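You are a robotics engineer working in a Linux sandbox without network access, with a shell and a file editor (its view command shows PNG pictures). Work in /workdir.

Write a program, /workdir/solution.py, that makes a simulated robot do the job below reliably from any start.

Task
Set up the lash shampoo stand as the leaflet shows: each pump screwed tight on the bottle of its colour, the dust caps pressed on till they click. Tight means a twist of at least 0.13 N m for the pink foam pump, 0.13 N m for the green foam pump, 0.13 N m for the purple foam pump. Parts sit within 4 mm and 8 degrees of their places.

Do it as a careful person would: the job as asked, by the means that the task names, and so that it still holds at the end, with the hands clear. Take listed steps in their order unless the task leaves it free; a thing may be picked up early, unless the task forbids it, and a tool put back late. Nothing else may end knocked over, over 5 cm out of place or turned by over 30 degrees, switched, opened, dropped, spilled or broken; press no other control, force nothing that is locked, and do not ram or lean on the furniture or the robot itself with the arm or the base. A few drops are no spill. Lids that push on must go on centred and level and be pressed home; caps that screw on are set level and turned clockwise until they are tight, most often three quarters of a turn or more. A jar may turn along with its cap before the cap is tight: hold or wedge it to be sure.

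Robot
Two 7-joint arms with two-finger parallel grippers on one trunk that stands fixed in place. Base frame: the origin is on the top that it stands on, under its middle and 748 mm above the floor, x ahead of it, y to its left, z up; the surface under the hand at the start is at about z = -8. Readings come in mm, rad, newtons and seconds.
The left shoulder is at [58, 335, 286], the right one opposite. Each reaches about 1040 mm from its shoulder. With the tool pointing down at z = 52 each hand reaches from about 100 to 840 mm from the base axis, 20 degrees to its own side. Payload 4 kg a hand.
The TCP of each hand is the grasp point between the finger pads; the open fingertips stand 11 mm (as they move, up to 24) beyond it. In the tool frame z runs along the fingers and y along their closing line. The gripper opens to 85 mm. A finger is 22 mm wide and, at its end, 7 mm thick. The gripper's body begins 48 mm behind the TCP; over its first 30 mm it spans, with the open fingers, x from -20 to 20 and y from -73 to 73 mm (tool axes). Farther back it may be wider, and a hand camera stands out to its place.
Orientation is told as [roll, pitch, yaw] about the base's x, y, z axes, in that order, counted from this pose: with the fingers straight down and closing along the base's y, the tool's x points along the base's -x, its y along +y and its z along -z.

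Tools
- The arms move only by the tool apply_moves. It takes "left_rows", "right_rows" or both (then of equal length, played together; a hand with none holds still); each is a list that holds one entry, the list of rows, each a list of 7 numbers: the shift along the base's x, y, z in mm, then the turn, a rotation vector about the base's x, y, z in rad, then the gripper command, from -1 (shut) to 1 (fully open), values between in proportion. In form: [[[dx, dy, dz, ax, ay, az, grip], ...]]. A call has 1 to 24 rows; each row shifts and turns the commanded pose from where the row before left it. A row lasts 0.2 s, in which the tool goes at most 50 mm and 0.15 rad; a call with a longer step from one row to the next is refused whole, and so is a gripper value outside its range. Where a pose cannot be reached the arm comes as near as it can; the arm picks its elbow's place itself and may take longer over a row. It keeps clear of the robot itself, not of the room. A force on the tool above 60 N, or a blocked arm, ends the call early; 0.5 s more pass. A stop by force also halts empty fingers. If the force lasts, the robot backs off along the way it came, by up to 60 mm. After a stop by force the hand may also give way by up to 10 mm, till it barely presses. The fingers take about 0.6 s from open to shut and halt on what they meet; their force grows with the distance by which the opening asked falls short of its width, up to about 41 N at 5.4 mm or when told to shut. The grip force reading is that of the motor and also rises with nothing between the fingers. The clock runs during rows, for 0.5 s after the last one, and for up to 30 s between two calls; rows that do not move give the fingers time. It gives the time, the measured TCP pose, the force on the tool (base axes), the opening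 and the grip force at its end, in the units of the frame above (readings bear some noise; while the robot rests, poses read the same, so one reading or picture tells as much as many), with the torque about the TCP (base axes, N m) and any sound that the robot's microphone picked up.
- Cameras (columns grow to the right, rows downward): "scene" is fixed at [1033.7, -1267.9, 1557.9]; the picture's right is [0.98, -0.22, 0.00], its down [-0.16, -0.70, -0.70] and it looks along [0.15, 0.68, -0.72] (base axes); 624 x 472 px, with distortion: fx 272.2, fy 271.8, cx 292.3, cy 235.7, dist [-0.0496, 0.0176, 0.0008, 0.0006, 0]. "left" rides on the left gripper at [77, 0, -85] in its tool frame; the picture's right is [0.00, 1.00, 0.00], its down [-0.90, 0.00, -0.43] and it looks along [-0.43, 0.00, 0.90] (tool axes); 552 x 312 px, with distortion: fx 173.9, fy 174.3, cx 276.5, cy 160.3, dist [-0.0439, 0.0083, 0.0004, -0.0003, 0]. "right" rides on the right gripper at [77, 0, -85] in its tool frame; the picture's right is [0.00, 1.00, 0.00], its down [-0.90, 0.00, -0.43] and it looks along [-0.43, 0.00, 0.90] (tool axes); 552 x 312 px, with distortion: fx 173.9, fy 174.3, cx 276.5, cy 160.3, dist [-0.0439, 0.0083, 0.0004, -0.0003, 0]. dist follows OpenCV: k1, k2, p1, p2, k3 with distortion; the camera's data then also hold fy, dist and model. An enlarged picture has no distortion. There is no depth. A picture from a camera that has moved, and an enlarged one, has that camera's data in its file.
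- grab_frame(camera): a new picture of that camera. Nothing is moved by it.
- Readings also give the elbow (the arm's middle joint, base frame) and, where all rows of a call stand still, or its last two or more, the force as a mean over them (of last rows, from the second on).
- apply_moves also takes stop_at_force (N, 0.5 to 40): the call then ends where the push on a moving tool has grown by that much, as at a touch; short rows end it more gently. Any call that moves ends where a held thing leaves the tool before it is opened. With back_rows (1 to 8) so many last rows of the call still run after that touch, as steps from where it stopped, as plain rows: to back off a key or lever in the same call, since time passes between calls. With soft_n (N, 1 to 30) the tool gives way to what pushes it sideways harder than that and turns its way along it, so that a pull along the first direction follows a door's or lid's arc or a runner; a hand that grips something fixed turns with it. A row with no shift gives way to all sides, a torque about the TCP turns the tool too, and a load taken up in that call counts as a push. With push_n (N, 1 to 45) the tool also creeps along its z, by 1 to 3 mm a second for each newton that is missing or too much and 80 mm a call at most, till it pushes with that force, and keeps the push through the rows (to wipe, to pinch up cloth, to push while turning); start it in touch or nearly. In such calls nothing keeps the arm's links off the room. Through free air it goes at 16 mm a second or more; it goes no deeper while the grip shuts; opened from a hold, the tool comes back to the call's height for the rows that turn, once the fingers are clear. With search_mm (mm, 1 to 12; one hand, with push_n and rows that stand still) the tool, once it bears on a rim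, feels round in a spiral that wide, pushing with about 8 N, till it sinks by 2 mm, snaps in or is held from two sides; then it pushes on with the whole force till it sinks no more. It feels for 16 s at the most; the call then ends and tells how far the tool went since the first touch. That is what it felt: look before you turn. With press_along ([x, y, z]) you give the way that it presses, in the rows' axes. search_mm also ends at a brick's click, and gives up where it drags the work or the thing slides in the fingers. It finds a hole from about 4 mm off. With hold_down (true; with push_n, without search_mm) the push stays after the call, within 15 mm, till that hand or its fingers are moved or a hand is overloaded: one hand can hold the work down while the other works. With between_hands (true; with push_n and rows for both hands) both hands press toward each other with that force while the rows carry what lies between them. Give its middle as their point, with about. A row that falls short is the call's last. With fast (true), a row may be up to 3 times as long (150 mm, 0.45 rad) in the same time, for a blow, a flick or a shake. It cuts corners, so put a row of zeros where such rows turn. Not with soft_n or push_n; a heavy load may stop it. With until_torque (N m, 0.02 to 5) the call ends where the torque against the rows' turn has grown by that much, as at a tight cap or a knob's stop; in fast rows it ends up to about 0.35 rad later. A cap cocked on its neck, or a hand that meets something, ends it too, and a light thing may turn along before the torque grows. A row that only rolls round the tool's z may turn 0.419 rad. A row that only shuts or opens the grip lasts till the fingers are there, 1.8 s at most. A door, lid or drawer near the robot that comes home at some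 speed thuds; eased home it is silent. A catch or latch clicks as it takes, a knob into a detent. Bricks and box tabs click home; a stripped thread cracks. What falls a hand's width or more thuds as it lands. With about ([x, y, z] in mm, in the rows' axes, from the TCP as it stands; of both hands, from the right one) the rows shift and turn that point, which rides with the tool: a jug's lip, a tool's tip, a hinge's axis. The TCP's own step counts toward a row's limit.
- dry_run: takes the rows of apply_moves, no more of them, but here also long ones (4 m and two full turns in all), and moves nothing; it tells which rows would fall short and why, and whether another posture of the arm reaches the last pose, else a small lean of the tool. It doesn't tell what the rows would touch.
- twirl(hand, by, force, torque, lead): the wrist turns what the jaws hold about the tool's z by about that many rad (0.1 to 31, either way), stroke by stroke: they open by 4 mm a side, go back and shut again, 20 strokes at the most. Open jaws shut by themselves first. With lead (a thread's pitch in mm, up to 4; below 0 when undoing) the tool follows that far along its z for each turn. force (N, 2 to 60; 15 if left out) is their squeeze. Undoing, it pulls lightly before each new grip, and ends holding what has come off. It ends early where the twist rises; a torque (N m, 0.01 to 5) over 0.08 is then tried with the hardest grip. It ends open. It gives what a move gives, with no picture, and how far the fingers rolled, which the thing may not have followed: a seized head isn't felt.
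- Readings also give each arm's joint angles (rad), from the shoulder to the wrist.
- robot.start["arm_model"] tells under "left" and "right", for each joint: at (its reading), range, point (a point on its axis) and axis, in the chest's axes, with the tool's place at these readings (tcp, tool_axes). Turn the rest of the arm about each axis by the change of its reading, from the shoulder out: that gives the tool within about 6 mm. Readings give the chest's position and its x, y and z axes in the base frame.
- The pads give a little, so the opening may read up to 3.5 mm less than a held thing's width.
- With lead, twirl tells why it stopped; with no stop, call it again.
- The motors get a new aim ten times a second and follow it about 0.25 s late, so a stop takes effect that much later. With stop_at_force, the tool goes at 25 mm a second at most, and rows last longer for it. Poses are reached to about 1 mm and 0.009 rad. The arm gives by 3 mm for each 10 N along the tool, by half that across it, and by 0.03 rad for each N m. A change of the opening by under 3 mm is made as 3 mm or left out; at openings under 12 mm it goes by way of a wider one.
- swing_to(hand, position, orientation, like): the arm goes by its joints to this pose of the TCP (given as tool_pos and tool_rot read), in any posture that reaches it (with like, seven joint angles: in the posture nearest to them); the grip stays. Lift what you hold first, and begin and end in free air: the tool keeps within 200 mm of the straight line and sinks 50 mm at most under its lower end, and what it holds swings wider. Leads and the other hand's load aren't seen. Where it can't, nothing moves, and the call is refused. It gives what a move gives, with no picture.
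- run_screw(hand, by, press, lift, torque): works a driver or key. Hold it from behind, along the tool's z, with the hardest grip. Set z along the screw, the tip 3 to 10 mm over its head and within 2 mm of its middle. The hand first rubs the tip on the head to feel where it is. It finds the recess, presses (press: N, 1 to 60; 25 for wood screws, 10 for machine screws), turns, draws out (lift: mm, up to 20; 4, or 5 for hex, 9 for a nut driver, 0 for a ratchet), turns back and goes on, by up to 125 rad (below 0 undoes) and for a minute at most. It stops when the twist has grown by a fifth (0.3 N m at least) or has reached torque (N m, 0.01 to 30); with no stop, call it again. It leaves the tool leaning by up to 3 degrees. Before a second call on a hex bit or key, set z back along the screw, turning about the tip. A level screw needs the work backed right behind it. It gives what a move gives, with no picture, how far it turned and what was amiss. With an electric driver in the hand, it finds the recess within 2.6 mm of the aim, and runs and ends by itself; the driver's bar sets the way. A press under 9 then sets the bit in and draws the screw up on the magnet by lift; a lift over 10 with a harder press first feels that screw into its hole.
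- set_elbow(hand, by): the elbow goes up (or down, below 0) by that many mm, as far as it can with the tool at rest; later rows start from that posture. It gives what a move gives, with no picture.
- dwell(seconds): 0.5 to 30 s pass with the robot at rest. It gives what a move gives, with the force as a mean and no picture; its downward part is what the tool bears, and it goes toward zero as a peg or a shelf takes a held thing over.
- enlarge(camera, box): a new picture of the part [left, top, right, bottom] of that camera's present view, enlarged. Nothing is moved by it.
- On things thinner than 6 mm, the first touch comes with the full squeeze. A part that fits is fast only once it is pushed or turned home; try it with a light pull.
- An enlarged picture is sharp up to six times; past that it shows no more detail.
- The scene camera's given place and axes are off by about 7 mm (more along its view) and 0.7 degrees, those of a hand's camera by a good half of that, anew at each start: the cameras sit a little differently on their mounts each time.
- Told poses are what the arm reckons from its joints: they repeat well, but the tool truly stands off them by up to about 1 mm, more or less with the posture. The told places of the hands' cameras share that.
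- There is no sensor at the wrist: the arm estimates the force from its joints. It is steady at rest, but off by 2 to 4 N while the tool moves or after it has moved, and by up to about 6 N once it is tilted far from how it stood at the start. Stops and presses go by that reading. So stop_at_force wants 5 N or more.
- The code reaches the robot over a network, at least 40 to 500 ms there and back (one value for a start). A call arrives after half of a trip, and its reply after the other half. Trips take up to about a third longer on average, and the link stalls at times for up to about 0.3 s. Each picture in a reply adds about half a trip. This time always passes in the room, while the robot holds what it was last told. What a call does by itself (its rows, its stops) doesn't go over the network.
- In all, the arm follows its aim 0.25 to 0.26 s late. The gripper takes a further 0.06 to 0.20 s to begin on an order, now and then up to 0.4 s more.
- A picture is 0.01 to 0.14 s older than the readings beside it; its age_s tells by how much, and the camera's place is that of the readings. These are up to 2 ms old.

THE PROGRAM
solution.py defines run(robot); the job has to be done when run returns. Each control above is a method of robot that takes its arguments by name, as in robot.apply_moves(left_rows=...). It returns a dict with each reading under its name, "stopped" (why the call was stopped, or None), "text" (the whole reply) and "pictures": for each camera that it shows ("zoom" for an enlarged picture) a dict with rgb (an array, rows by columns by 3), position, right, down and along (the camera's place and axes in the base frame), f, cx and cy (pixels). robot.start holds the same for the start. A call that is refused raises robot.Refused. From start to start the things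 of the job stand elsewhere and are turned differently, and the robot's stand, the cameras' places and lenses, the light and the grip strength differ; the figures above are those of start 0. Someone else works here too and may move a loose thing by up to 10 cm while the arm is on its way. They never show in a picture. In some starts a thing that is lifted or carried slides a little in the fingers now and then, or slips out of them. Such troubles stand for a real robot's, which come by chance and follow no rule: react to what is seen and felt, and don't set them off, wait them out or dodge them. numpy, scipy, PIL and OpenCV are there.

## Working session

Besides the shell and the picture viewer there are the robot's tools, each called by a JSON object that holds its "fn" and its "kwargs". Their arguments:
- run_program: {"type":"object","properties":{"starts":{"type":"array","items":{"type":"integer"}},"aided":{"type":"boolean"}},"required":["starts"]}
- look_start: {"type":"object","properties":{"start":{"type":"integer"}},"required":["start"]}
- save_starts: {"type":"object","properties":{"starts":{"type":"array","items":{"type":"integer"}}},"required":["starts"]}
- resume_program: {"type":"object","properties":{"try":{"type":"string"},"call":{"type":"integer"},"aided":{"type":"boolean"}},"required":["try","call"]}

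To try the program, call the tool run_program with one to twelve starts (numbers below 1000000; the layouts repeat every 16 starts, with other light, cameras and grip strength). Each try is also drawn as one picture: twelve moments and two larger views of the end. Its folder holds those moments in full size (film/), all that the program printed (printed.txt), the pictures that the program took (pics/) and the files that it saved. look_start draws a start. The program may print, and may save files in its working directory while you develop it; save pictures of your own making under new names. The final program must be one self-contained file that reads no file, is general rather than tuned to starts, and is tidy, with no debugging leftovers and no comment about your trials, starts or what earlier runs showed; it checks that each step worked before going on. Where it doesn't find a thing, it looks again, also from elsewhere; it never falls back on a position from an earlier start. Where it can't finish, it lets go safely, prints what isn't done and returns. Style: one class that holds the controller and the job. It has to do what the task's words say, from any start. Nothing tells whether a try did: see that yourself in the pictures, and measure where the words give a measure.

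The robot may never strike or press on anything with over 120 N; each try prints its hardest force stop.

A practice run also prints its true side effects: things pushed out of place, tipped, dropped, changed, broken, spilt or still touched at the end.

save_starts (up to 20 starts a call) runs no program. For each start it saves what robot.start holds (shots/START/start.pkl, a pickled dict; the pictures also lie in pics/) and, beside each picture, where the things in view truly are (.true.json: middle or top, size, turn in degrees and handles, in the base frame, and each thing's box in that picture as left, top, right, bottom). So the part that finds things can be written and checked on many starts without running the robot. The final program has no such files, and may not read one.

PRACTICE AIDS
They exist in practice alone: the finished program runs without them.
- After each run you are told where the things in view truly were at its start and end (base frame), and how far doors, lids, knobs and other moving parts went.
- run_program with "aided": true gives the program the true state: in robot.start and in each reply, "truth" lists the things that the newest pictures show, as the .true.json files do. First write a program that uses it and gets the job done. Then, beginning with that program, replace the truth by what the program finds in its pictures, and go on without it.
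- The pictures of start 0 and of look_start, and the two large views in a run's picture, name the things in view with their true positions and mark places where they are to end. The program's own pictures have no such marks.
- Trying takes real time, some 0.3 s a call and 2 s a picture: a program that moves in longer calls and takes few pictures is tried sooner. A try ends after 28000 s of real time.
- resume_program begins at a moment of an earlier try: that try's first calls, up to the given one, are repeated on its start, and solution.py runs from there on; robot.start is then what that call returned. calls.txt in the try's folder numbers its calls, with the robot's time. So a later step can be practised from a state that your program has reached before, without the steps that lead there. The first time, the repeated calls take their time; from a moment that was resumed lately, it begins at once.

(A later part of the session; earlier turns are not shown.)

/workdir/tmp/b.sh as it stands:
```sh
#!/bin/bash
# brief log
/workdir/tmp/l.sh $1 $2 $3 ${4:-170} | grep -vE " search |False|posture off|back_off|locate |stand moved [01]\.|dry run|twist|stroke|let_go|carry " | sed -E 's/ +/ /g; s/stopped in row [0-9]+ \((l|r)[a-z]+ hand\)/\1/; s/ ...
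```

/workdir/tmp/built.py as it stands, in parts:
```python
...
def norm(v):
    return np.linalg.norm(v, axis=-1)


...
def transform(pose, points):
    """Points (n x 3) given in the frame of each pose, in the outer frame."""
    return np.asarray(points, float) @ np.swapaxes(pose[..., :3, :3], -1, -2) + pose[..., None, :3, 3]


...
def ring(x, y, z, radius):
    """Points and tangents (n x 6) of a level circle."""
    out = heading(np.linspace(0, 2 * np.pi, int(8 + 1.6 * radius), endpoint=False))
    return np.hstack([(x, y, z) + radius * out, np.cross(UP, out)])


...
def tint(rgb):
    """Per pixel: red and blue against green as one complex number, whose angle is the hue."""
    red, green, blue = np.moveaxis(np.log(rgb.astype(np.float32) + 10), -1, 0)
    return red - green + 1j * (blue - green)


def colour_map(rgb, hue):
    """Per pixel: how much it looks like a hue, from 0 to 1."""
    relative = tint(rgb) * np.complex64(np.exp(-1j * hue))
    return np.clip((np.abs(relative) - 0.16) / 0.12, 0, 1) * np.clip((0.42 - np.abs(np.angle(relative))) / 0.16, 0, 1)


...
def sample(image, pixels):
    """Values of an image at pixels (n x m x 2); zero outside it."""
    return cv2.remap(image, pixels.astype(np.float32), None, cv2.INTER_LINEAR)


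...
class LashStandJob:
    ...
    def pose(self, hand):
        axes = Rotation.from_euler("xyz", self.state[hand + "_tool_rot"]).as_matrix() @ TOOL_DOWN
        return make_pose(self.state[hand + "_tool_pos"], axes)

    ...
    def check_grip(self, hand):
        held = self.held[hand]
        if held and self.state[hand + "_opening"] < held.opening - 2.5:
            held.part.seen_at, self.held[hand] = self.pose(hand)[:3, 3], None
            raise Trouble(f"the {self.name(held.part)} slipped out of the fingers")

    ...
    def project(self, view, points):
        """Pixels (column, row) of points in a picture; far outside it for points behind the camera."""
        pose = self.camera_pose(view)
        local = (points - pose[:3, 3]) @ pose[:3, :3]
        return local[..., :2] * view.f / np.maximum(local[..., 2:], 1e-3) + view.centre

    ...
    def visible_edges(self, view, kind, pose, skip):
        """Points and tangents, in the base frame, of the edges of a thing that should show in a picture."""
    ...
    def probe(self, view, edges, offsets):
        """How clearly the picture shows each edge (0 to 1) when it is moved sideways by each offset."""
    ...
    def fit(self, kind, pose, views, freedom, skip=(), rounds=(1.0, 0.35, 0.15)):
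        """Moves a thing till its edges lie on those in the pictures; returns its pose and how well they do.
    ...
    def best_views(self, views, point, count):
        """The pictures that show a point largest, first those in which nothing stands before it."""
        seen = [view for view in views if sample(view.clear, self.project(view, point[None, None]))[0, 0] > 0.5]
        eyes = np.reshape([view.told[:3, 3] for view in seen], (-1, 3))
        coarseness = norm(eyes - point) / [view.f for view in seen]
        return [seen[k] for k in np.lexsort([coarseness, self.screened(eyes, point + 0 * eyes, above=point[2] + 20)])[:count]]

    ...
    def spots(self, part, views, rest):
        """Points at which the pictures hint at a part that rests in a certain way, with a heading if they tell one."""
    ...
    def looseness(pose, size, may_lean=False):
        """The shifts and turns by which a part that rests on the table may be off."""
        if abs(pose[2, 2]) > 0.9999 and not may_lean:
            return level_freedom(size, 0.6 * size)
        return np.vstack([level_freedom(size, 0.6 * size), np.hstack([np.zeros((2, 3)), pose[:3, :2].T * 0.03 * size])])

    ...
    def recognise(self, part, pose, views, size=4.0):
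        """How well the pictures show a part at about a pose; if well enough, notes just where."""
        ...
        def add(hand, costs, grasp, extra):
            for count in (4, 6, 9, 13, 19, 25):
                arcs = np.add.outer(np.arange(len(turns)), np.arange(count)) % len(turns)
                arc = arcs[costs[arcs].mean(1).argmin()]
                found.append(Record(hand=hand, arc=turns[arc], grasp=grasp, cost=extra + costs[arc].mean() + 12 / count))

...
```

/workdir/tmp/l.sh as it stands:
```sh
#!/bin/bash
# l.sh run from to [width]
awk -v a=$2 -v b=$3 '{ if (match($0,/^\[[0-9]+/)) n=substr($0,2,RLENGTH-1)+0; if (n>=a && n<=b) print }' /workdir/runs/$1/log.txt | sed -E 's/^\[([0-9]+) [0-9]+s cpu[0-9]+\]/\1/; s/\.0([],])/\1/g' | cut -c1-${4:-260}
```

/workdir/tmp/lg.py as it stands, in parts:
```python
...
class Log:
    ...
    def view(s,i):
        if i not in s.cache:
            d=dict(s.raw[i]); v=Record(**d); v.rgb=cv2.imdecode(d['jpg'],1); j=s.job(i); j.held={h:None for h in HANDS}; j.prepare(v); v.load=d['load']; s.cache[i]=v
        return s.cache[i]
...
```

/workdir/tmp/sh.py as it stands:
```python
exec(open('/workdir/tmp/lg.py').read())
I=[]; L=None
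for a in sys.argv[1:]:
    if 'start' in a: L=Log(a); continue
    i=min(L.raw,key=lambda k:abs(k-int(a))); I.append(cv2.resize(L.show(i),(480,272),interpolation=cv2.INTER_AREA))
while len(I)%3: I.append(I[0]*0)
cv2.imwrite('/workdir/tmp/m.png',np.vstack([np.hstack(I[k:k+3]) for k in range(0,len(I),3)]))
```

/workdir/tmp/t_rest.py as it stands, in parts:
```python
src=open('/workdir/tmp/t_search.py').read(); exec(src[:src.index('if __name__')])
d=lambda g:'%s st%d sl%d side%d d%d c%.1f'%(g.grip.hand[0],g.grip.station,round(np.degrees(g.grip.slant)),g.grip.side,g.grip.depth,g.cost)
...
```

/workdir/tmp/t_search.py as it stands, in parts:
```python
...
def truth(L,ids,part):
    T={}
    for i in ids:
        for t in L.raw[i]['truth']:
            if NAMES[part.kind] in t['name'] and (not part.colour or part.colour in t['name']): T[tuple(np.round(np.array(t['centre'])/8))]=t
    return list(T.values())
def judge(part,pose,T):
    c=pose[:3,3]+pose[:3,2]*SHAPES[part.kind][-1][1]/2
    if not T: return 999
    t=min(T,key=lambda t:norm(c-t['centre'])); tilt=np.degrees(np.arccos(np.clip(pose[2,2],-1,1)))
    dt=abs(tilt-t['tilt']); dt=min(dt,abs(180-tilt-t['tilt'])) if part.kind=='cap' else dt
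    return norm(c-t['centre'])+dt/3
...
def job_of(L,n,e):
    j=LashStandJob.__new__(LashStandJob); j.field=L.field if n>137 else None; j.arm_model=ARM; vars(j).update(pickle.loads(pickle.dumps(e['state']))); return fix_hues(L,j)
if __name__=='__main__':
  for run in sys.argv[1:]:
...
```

View /workdir/tmp/m.png

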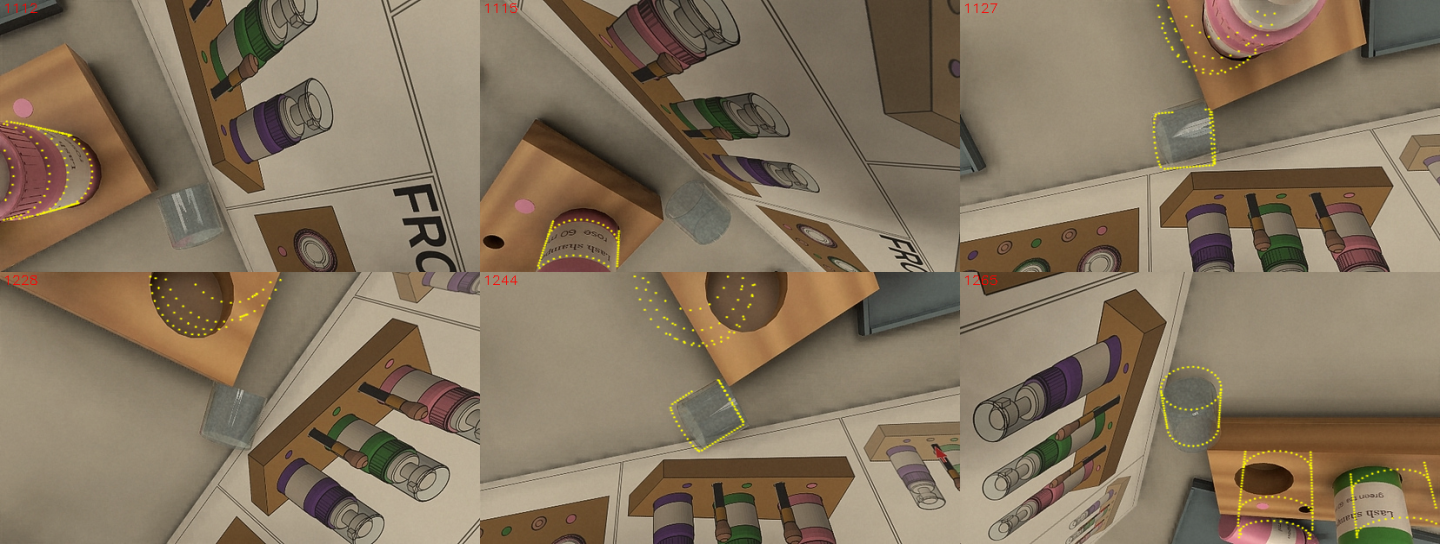

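```bash
cd /workdir; for r in runs/029_* runs/030_* runs/03[4567]_* runs/040_*; do [ -f $r/log.txt ] || continue; n=$(grep -c "slipped out" $r/log.txt); f=$(grep -c FORCED $r/log.txt); echo -n "${r#runs/}:$((n-f)) "; done; echo; grep -h -B1 -A1 "left the tool" runs/03[457]_*/log.txt runs/040_*/log.txt | grep -v "^--" | sed -E 's/ cpu[0-9]+//; s/ +/ /g; s/stopped in //; s/the held thing left the tool/LEFT/; s/ slipped out of the fingers//' | cut -c1-95 | paste - - - | cut -c1-230; tmp/b.sh 040_start116 1380 1800 130 | grep -v "hold slid [01]" | tail -32
```

```text
034_start65:0 034_start66:0 034_start67:0 034_start68:1 034_start69:0 034_start71:2 034_start72:0 034_start73:0 034_start79:0 035_start80:0 035_start81:1 035_start82:1 035_start84:0 035_start86:0 035_start88:0 035_start90:0 035_start92:0 035_start94:0 037_start101:2 037_start102:0 037_start107:0 037_start109:0 037_start110:0 037_start111:2 037_start112:1 040_start113:0 040_start114:1 040_start115:0 040_start116:0 040_start117:0 040_start118:0 
[940 1516s] ! ['heard: snap'] [459.6, -7.1, 154.7] [-5.8, 4.6, 39.9]	[941 1518s] ! ['row 4 (left hand): LEFT'] [458.1, -4.8, 155.5] [-1.1, -0.5, 1.3]	[942 1520s] == install cap
[988 1587s] ! ['heard: snap'] [438.3, -73.8, 154.5] [-6.7, 3.3, 41.7]	[990 1590s] ! ['row 2 (left hand): LEFT'] [436.9, -69.2, 204.0] [-0.8, -0.1, 0.4]	[990 1590s] == install brush
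[896 1428s] posture off [0.01, 0.06, 0.04, 0.07, 0.02, -0.14, -0.02] [-0.3 0.8 -0.5 1.1 0.4 1.3	[896 1428s] ! ['stopped (left hand): LEFT'] [653.4, 331.1, 121.1] [2.3, 1.0, 4.0]	Setback: the cap.
[951 1512s] ! ['row 1 (left hand): F'] [484.9, 38.1, 161.6] [-0.3, 1.4, -0.2]	[954 1517s] ! ['row 2 (left hand): LEFT'] [484.6, 38.1, 205.4] [0.5, 0.7, -0.9]	[954 1517s] == install brush
[226 332s] posture off [0.14, -0.0, 0.05, -0.02, -0.03, 0.01, 0.08] [-0.3 1. -0.5 1.1 0.4 1.2 -	[226 332s] ! ['stopped (left hand): LEFT'] [677.4, 280.2, 111.8] [-0.3, 5.1, 1.3]	Setback: the pink bottle.
[972 1598s] jaws 30.5 34.8 24.0	[973 1599s] ! ['row 4 (left hand): LEFT'] [522.6, 692.4, 77.6] [-1.5, -0.4, 0.6]	Setback: the cap.
[556 792s] twist {} [-0.07, -0.03, -0.07, -0.01, 0.04, -0.03, -0.1] -0.03	[564 799s] ! ['row 1 (left hand): LEFT'] [539.7, -37.6, 130.5] [-2.4, -0.2, 1.5]	[568 802s] twist {'push_n': 15.0} [-0.04, -0.12, -0.21, -0.01, 0.04, -0.05,
[595 827s] twist {} [-0.12, -0.12, -0.05, 0.02, 0.03, -0.11, -0.11] -0.04	[608 840s] ! ['row 1 (left hand): LEFT'] [539.3, -37.4, 130.3] [-1.6, -2.2, 1.1]	[621 851s] twist {'push_n': 15.0} [0.13, 0.07, 0.16, 0.43, 0.57, 0.75, 0.79
[835 1297s] jaws -5.5 4.8 40.6	[838 1300s] ! ['row 1 (right hand): LEFT'] [519.1, 121.3, 54.0] [-0.9, -0.9, -0.7]	Setback: the purple pump.
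[232 415s] jaws 30.0 39.5 49.1	[233 417s] ! ['row 4 (right hand): LEFT'] [428.9, -294.3, 112.1] [-1.3, 1.3, 2.1]	Setback: the purple bottle.
[1012 1885s] ! ['heard: snap'] [553.4, 149.1, 160.3] [-7.0, 3.0, 44.3]	[1014 1888s] ! ['row 2 (left hand): LEFT'] [550.1, 151.5, 210.1] [1.0, -1.1, 0.7]	[1014 1888s] == install cap
[2311 4208s] back_off	[2312 4209s] ! ['row 3 (left hand): LEFT'] [284.9, -118.5, 63.0] [2.0, -4.9, -0.3]	[2312 4209s] == install brush
[224 301s] posture off [-0.45, -0.23, 0.01, 0.47, 0.22, -0.03, -2.03] [ 0.5 1. -0.5 0.6 0.3 1.5	[224 301s] ! ['heard: thud', 'stopped (right hand): LEFT'] [644.6, -220.0, 253.7] [-1.1, -0.2, 	Setback: the green bottle.
[252 337s] posture off [0.02, 0.13, 0.09, 0.22, 0.12, -0.32, -0.15] [-0.1 0.7 -0.7 1.2 0.6 1.3 	[252 337s] ! ['stopped (right hand): LEFT'] [644.2, -228.0, 115.7] [-0.9, -0.1, -1.2]	Setback: the green bottle.
[187 288s] carry left	[188 291s] ! ['heard: thud', 'stopped (left hand): LEFT'] [758.4, -25.4, 249.7] [0.0, -0.3, 1.5	Setback: the purple bottle.
[589 865s] posture off [-0.01, 0.03, 0.05, 0.11, 0.0, -0.15, -0.04] [ 0.1 1. -0.5 0.7 0.5 1.2 -	[589 865s] ! ['stopped (right hand): LEFT'] [809.5, -118.8, 197.4] [-1.0, 1.3, -0.1]	Setback: the green bottle.
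[872 1434s] posture off [-0.14, 0.19, 0.11, -0.44, -0.11, 0.15, 0.37] [ 0.4 0.7 -0.7 1.5 0.7 1.	[872 1434s] ! ['heard: thud', 'stopped (left hand): LEFT'] [640.8, 15.3, 173.7] [-0.8, -4.6, 0.	Setback: the cap.
[934 1544s] ! ['heard: snap'] [473.0, -44.5, 155.2] [-2.9, -3.8, 46.8]	[936 1546s] ! ['row 2 (right hand): LEFT'] [470.3, -47.5, 199.0] [1.4, -0.1, -1.1]	[936 1546s] == install cap
[679 1059s] back_off	[680 1059s] ! ['row 1 (left hand): LEFT'] [611.7, 8.3, 58.4] [-0.8, 0.0, -1.4]	[680 1059s] == install purple pump
[1052 1676s] ! ['heard: snap'] [503.2, -66.8, 156.4] [-7.5, 6.2, 44.9]	[1053 1678s] ! ['row 4 (left hand): LEFT'] [502.8, -63.9, 158.1] [0.8, 0.3, 1.0]	[1054 1679s] == install cap
[959 1355s] ! ['heard: snap'] [550.8, 145.9, 160.1] [-8.2, 3.8, 42.4]	[960 1357s] ! ['row 4 (left hand): LEFT'] [549.0, 148.1, 161.4] [1.5, 0.9, 1.3]	[961 1358s] == install cap
[1324 1858s] back_off	[1325 1859s] ! ['row 3 (left hand): LEFT'] [369.3, 50.5, 51.9] [1.0, 0.0, 1.7]	[1325 1859s] == install brush
1393 survey_table
1515 recognise brush 2.0  0.22 [546.2 191.2 8.1] err [ 53.5 56.1 -47
1515 nudge brush
Setback: found no way to grip the brush.
1516 == install brush
1552 recognise brush 2.0  0.22 [502.5 -0.7 72.9] err [23. 69.1 50.1]
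1552 nudge brush
Setback: found no way to grip the brush.
1553 == install brush
1581 recognise brush 2.0  0.23 [459.9 323.3 64.4] err [-42.3 191.2 -0.4]
1581 grasp left st86 sl44 side-1 d6 c7.2 [ 0.5 0.2 45. ]
1586 confirm 0.16 err [-41.7 189.6 1. ] tilt 2/0
Setback: the brush is no longer where it was.
1587 == install brush
1593 recognise brush 4.0  0.23 [458.8 323.9 62.8] err [-43.2 191.8 -2
1593 nudge brush
1596 jaws 1.0 0.0 38.9
1639 survey_table
1754 recognise brush 2.0  0.25 [516.5 531.5 63.7] err [ 14.7 399.6 -1
1754 grasp left st86 sl34 side-1 d6 c7.5 [-0.4 -0.2 45. ]
1759 confirm 0.00 err [ 16.7 397. -1.6] tilt 1/0
Setback: the brush is no longer where it was.
1760 == install brush
1786 recognise brush 2.0  0.25 [440. 553.9 0.3] err [-52.2 421.1 -54
1786 grasp left st54 sl90 side-1 d27 c8.4 [12.5 21.7 50. ]
1790 confirm 0.20 err [-52.1 420.8 -54.1] tilt 93/0
1796 jaws 0.5 4.3 45.3
Setback: the fingers did not close on the brush.
1797 jaws 13.3 12.7 0.0
1798 == clear_hand left
1799 == clear_hand right
Not done: brush.
```

```bash
cd /workdir; grep -n FORCED runs/040_start116/log.txt | tail -2 | cut -c1-120; tmp/l.sh 040_start116 1225 1392 250 | grep -vE "posture off|back_off|locate |search brush 2|stand moved" | sed -E 's/ +/ /g; s/ moved \[[^]]*\]//; s/ yaw [-0-9.]+//; s/\[[0-9]+, [0-9]+\] //; s/\(\[502, 132, 55\], 0\)//' | cut -c1-190 | head -40
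```

```text
187:[719 1010s cpu87]  FORCED DROP purple pump [482.2  35.1 197.6] [ 0.1 -0.2  1. ]
361:[1226 1659s cpu125]  FORCED DROP brush [446.   50.7 126. ] [ 0.  -0.1  1. ]
1226 FORCED DROP brush [446. 50.7 126. ] [ 0. -0.1 1. ]
Setback: the brush slipped out of the fingers.
1229 == install brush
1240 search brush 4 [(0.3, [337, 5, 3], 0.0), (0.16, [354, 228, -1], -0.0), (0.13, [446, 310, 2], 0.0), (0.12, [417, -59, 3], 0.1)] TRUE [, ([337, 15, 4], 88)]
1244 recognise brush 4.0 True 0.24 col 1.00 std 1.00 [341.6 4.8 6.2] err [ 5.1 -0.4 1.7] tilt 87/88
1244 grasp right st54 sl90 side-1 d27 c8.1 [ 0. 0. 50.]
1249 confirm 0.21 err [5.3 0.2 1.3] tilt 87/88
1255 jaws 0.5 0.0 36.3
Setback: the fingers did not close on the brush.
1256 == install brush
1261 recognise brush 4.0 True 0.21 col 0.82 std 1.00 [341.7 4.9 6.5] err [ 5.2 -0.4 2.2] tilt 88/88
1261 recognise brush 2.0 True 0.22 col 1.00 std 1.00 [344.3 44. 5.3] err [ 6.5 19.2 1.6] tilt 92/88
1261 grasp left st54 sl90 side-1 d27 c8.5 [ 0. 0. 50.]
1270 confirm 0.18 err [ 6.3 18.5 1.3] tilt 92/88
1276 jaws 0.5 0.0 38.2
Setback: the fingers did not close on the brush.
1277 == install brush
1282 recognise brush 4.0 False 0.09 col 1.00 std 1.00 [344. 49.4 3.7] err [ 6. 24.6 -0.6] tilt 88/88
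1282 recognise brush 2.0 True 0.34 col 1.00 std 1.00 [336.6 5.3 3.7] err [ 0.3 0. -0.7] tilt 88/88
1282 nudge brush
1288 jaws 1.0 0.0 34.5
1290 ! ['stopped in row 4 (right hand): F'] [342.6, -41.3, 28.3] [-0.6, -0.2, 0.2]
1297 recognise brush 4.0 True 0.24 col 1.00 std 1.00 [337.3 16. 3.7] err [ 0.1 -0.3 -0.7] tilt 88/88
1297 nudge brush
1300 jaws 1.0 0.0 35.9
1302 ! ['stopped in row 5 (right hand): F'] [345, -23.1, 28.8] [-1.6, -0.3, -0.9]
1309 recognise brush 4.0 True 0.37 col 1.00 std 1.00 [339.1 30.6 3.9] err [ 0.3 0.3 -0.5] tilt 88/88
1309 grasp left st38 sl90 side-1 d27 c10.4 [12.5 21.7 50. ]
1317 jaws 14.5 14.3 0.0
1318 confirm 0.29 err [ 0.3 0.6 -0.6] tilt 88/88
1324 jaws -0.5 0.0 37.7
Setback: the fingers did not close on the brush.
1325 ! ['stopped in row 3 (left hand): the held thing left the tool'] [369.3, 50.5, 51.9] [1, 0, 1.7]
1325 == install brush
1330 recognise brush 4.0 True 0.24 col 0.66 std 1.00 [341.9 30.6 3.6] err [-0.2 0.3 -0.8] tilt 88/88
1330 recognise brush 2.0 True 0.24 col 0.66 std 1.00 [341.9 30.6 3.6] err [-0.2 0.3 -0.7] tilt 88/88
1330 grasp left st15 sl90 side1 d27 c12.0 [ 0. 0. 50.]
1335 jaws 14.0 13.5 0.0
1336 confirm 0.37 err [-0.4 0.1 -0.7] tilt 88/88
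1342 jaws -1.0 5.9 46.7
```

```bash
cd /workdir; tmp/l.sh 040_start116 1343 1392 330 | grep -vE "posture off|back_off|locate |stand moved" | sed -E 's/ +/ /g; s/ moved \[[^]]*\]//; s/ yaw [-0-9.]+//; s/\(\[502, 132, 55\], 0\)//' | cut -c1-200 | head -16; python3 tmp/sh.py 040_start116 1345 1356 1363 1365 1369 1373
```

```text
1346 hold slid 0.5 scores 0.44 0.44 w 5.9 err [-0.3 -0.4 -0.1] tilt 88/88
1346 set_down left
1351 hold slid 0.9 scores 0.39 0.42 w 5.9 err [-0.2 -0.1 -1.5] tilt 90/90
1353 ! ['stopped in row 4 (left hand): F'] [464, -39.2, 38.3] [0.7, -0.6, 2.9]
1354 ! ['stopped in row 2 (left hand): F'] [464.3, -39.9, 38.2] [0.7, -0.1, 1.6]
1354 let_go left
1362 recognise brush 4.0 [1360, 1362] False 0.18 col 1.00 std 1.00 [479.5 -80.4 8.9] err [-4.5 -1.5 -4.1] tilt 90/93
1362 search brush 2 [(0.06, [413, -59, 5], -0.2), (0.06, [462, -75, 61], 1.0), (0.06, [491, -110, 61], 1.0), (0.06, [509, -74, 6], -0.2)] TRUE [, ([480, -70, 13], 93)]
1371 search brush 4 [(0.16, [310, 28, 71], 1.0), (0.14, [438, -65, 5], -0.1), (0.12, [640, -150, 7], -0.0), (0.1, [330, 91, 7], -0.1)] TRUE [, ([480, -70, 13], 93)]
1371 search brush 4 [(0.17, [570, 100, 32], 0.0), (0.11, [475, 114, 49], 0.6), (0.11, [459, -5, 27], -0.0), (0.11, [431, 19, 29], 0.0)] TRUE [, ([480, -70, 13], 93)]
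1375 recognise brush 4.0 [1373, 1375] False 0.19 col 1.00 std 1.00 [309.9 25.4 73. ] err [-170.1 95.4 50.2] tilt 0/93
1375 search brush 2 [(0.19, [307, 20, 61], 1.0), (0.14, [314, 92, 67], 1.0), (0.12, [291, -18, 61], 1.0), (0.12, [306, 46, 56], 1.0)] TRUE [, ([480, -70, 13], 93)]
1379 recognise brush 4.0 [1377, 1379] False 0.18 col 0.86 std 1.00 [438.3 -62.2 0.9] err [-51.4 9.2 -11.4] tilt 94/93
1379 search brush 2 [(0.17, [482, -79, 2], -0.1), (0.16, [494, -116, 5], -0.0), (0.08, [437, -71, 64], 1.0), (0.07, [427, -18, 10], 0.0)] TRUE [, ([480, -70, 13], 93)]
1388 recognise brush 4.0 [1384, 1388] False 0.04 col 0.30 std 1.00 [568.9 90.9 33.4] err [ 70.5 -32. -21.5] tilt 91/0
1388 search brush 2 [(0.18, [570, 117, 58], 1.0), (0.1, [579, 154, 61], 1.0), (0.01, [579, 45, 8], -0.3), (0.01, [587, 92, 6], 0.1)] TRUE [, ([480, -70, 13], 93)]
```

View /workdir/tmp/m.png

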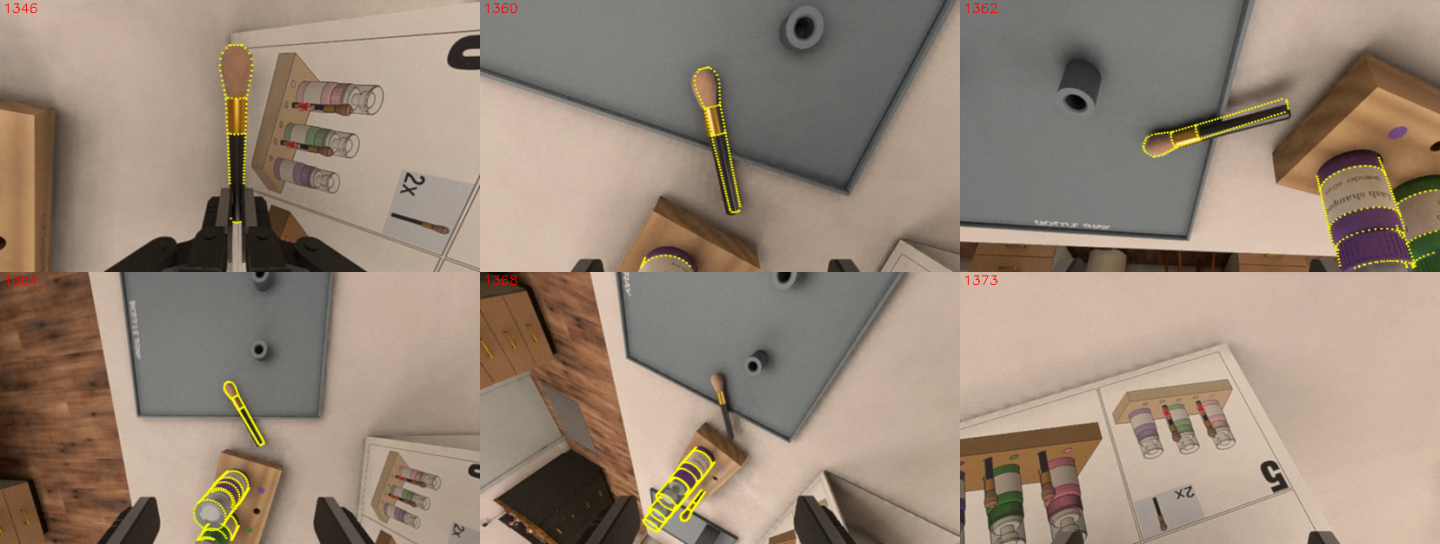

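```bash
cd /workdir; cat > tmp/t_gold.py <<'EOF'
src=open('/workdir/tmp/t_search.py').read(); exec(src[:src.index('if __name__')])
K=[]
for run in ('040_start116','040_start114','040_start115','035_start81','035_start92','035_start94'):
    L=Log(run); out=[]
    for tag,n,e in L.ev:
        if tag not in('recognise','search') or e['state']['parts'][e['part']].kind!='brush' or n<140: continue
        j=job_of(L,n,e); part=j.parts[e['part']]; T=truth(L,e['views'],part)
        if not any(t['tilt']>40 for t in T): continue
        K.append((run,tag,n))
        if tag=='recognise' and abs(e['pose'][2,2])<.5:
            views=[L.view(i) for i in e['views']]
            p,s=max((j.fit('brush',e['pose'],views,j.looseness(e['pose'],4,True),[part]) for _ in range(4)),key=lambda r:r[1])
            if judge(part,p,T)<3:
                for v in views:
                    f=lambda st: np.median(sample(cv2.blur(v.rgb,(3,3)),j.project(v,transform(p,np.vstack([ring(0,0,s,2.5)[:,:3] for s in st]))[None]))[0],0)
                    g=tint(f(range(61,74,3))); out.append(f'{s:.2f} g{abs(g):.2f}/{np.angle(g):.2f} L{f(range(15,50,5)).mean():.0f}/{f(range(61,74,3)).mean():.0f}/{f(range(82,94,3)).mean():.0f}')
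        if len(L.cache)>40: L.cache={}
    print(run,' | '.join(out[:8]))
print(len(K),sum(k[1]=='search' for k in K))
EOF
python3 tmp/t_gold.py
```

```text
040_start116 0.29 g1.18/-1.29 L42/97/121 | 0.29 g1.07/-1.28 L45/107/118 | 0.30 g0.95/-1.31 L38/103/107 | 0.30 g0.97/-1.31 L49/109/125 | 0.35 g0.62/-1.19 L48/144/133 | 0.35 g0.95/-1.21 L54/110/133 | 0.24 g1.13/-1.26 L45/83/118 | 0.24 g0.81/-1.28 L42/115/134
040_start114 
040_start115 
035_start81 0.39 g0.84/-1.18 L38/92/94 | 0.39 g0.82/-1.17 L34/92/99
035_start92 0.42 g0.79/-1.25 L36/91/111 | 0.42 g0.71/-1.19 L38/85/124 | 0.26 g0.71/-1.21 L48/104/127 | 0.26 g0.73/-1.18 L36/77/116 | 0.30 g0.72/-1.23 L43/99/112 | 0.30 g0.77/-1.20 L38/77/117 | 0.35 g0.76/-1.19 L45/92/136 | 0.35 g0.22/-0.88 L51/131/103
035_start94 0.32 g0.92/-1.33 L32/77/102 | 0.32 g1.02/-1.34 L27/68/99 | 0.35 g0.81/-1.35 L34/126/104 | 0.35 g0.84/-1.35 L32/101/122
144 68
```

```bash
cd /workdir; cat > tmp/t_bs.py <<'EOF'
src=open('/workdir/tmp/t_search.py').read(); exec(src[:src.index('if __name__')])
for run in ('040_start116','035_start81','035_start92','035_start94'):
    L=Log(run); out=[]; done=set()
    for tag,n,e in L.ev:
        if tag!='search' or e['state']['parts'][e['part']].kind!='brush' or n<140 or n in done or len(e['views'])<3: continue
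        done.add(n); j=job_of(L,n,e); part=j.parts[e['part']]; T=[t for t in truth(L,e['views'],part) if t['tilt']>40]
        if not T: continue
        views=[L.view(i) for i in e['views']]; c=np.array(T[0]['centre'],float); s=''
        for h in (6,8,12,16):
            S=j.spots(part,views,(50,h,0.0)); d=[norm((p-c)[:2]) for p,y in S]; k=[i for i,x in enumerate(d) if x<25]
            s+=f' h{h}:'+(f'#{k[0]}/{d[k[0]]:.0f}' if k else '-')
        print(run,n,len(views),len(j.best_views(views,c,9)),'h',round(c[2]-j.table),T[0]['tilt'],s,flush=True); L.cache={}
EOF
python3 tmp/t_bs.py
```

```text
040_start116 1240 4 4 h 7 88  h6:#0/1 h8:#1/1 h12:#8/1 h16:#6/7
040_start116 1371 4 4 h 16 93  h6:#10/4 h8:- h12:- h16:#0/0
040_start116 1495 32 9 h 16 93  h6:- h8:- h12:#15/4 h16:#0/2
040_start116 1530 4 2 h 16 93  h6:#21/22 h8:#14/22 h12:#24/13 h16:#15/0
040_start116 1567 4 4 h 16 93  h6:- h8:- h12:#1/2 h16:#0/0
040_start116 1615 4 1 h 16 93  h6:- h8:- h12:- h16:-
040_start116 1739 32 9 h 16 93  h6:- h8:- h12:#13/4 h16:#0/2
040_start116 1778 4 0 h 16 93  h6:- h8:- h12:- h16:-
035_start81 1290 4 4 h 13 88  h6:#9/2 h8:#9/4 h12:#2/1 h16:#0/2
035_start81 1362 4 4 h 7 88  h6:#0/3 h8:#0/3 h12:#1/1 h16:#4/1
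035_start92 2200 4 4 h 12 88  h6:#0/4 h8:#2/4 h12:#2/0 h16:#0/2
035_start94 1198 4 4 h 12 88  h6:#0/1 h8:#5/1 h12:#8/1 h16:#0/1
035_start94 1286 4 4 h 6 88  h6:#4/2 h8:#4/2 h12:#7/2 h16:#8/2
```

```bash
cd /workdir; cat > tmp/t_head.py <<'EOF'
src=open('/workdir/tmp/t_search.py').read(); exec(src[:src.index('if __name__')])
A={}
for run in sys.argv[1:]:
    L=Log(run)
    for tag,n,e in L.ev:
        if tag!='recognise' or e['state']['parts'][e['part']].kind!='pump': continue
        j=job_of(L,n,e); part=j.parts[e['part']]
        views=[L.view(i) for i in e['views']]; got=[]; cr=j.credit; j.credit=lambda part,pose,views: got.append(pose) or cr(part,pose,views)
        s=j.recognise(part,e['pose'],views,e['size']); pose=got[0]; err=judge(part,pose,truth(L,e['views'],part))
        if s<0.13: continue
        H=[]; W=[]
        for v in views:
            E=j.visible_edges(v,'pump',pose,[part]); E=E[(E[:,:3]-pose[:3,3])@pose[:3,2]>100]
            if len(E)>5: t=j.probe(v,E,np.linspace(-4,4,81))[0]; H.append((t[:,36:45].mean(1)-t.mean(1)).mean())
            rgb=sample(cv2.blur(v.rgb,(3,3)),j.project(v,transform(pose,np.vstack([ring(0,0,st,5)[:,:3] for st in (93,100,107,113)]))[None]))[0]
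            W.append(colour_map(rgb,j.hues[part.colour]).mean())
        A.setdefault(('true' if err<8 else 'false','up' if pose[2,2]>.9 else 'other'),[]).append((s,np.mean(H or np.nan),max(W)))
        if len(L.cache)>40: L.cache={}
for k in sorted(A):
    a=np.array(A[k]); print(k,len(a))
    for i,nm in enumerate(('score','head','colour at head')): print('    ',nm,np.nanpercentile(a[:,i],(0,5,25,50,75,95,100)))
EOF
python3 tmp/t_head.py 040_start117 040_start113 040_start114 040_start115 040_start116 040_start118 037_start101 037_start109 037_start110 035_start80 035_start82
```

```text
('false', 'other') 13
     score [0.14 0.14 0.15 0.16 0.21 0.26 0.26]
     head [0.   0.01 0.05 0.07 0.11 0.19 0.21]
     colour at head [0.   0.   0.   0.05 0.39 0.74 0.79]
('false', 'up') 13
     score [0.13 0.13 0.16 0.18 0.18 0.21 0.22]
     head [0.02 0.04 0.1  0.21 0.22 0.25 0.26]
     colour at head [0.   0.   0.94 0.97 1.   1.   1.  ]
('true', 'other') 116
     score [0.13 0.16 0.26 0.41 0.47 0.52 0.54]
     head [0.02 0.1  0.22 0.28 0.32 0.38 0.44]
     colour at head [0.   0.   0.   0.1  0.3  0.67 0.82]
('true', 'up') 59
     score [0.17 0.2  0.32 0.34 0.36 0.39 0.4 ]
     head [0.08 0.13 0.18 0.22 0.25 0.3  0.34]
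     colour at head [0. 0. 0. 0. 0. 0. 0.]
```

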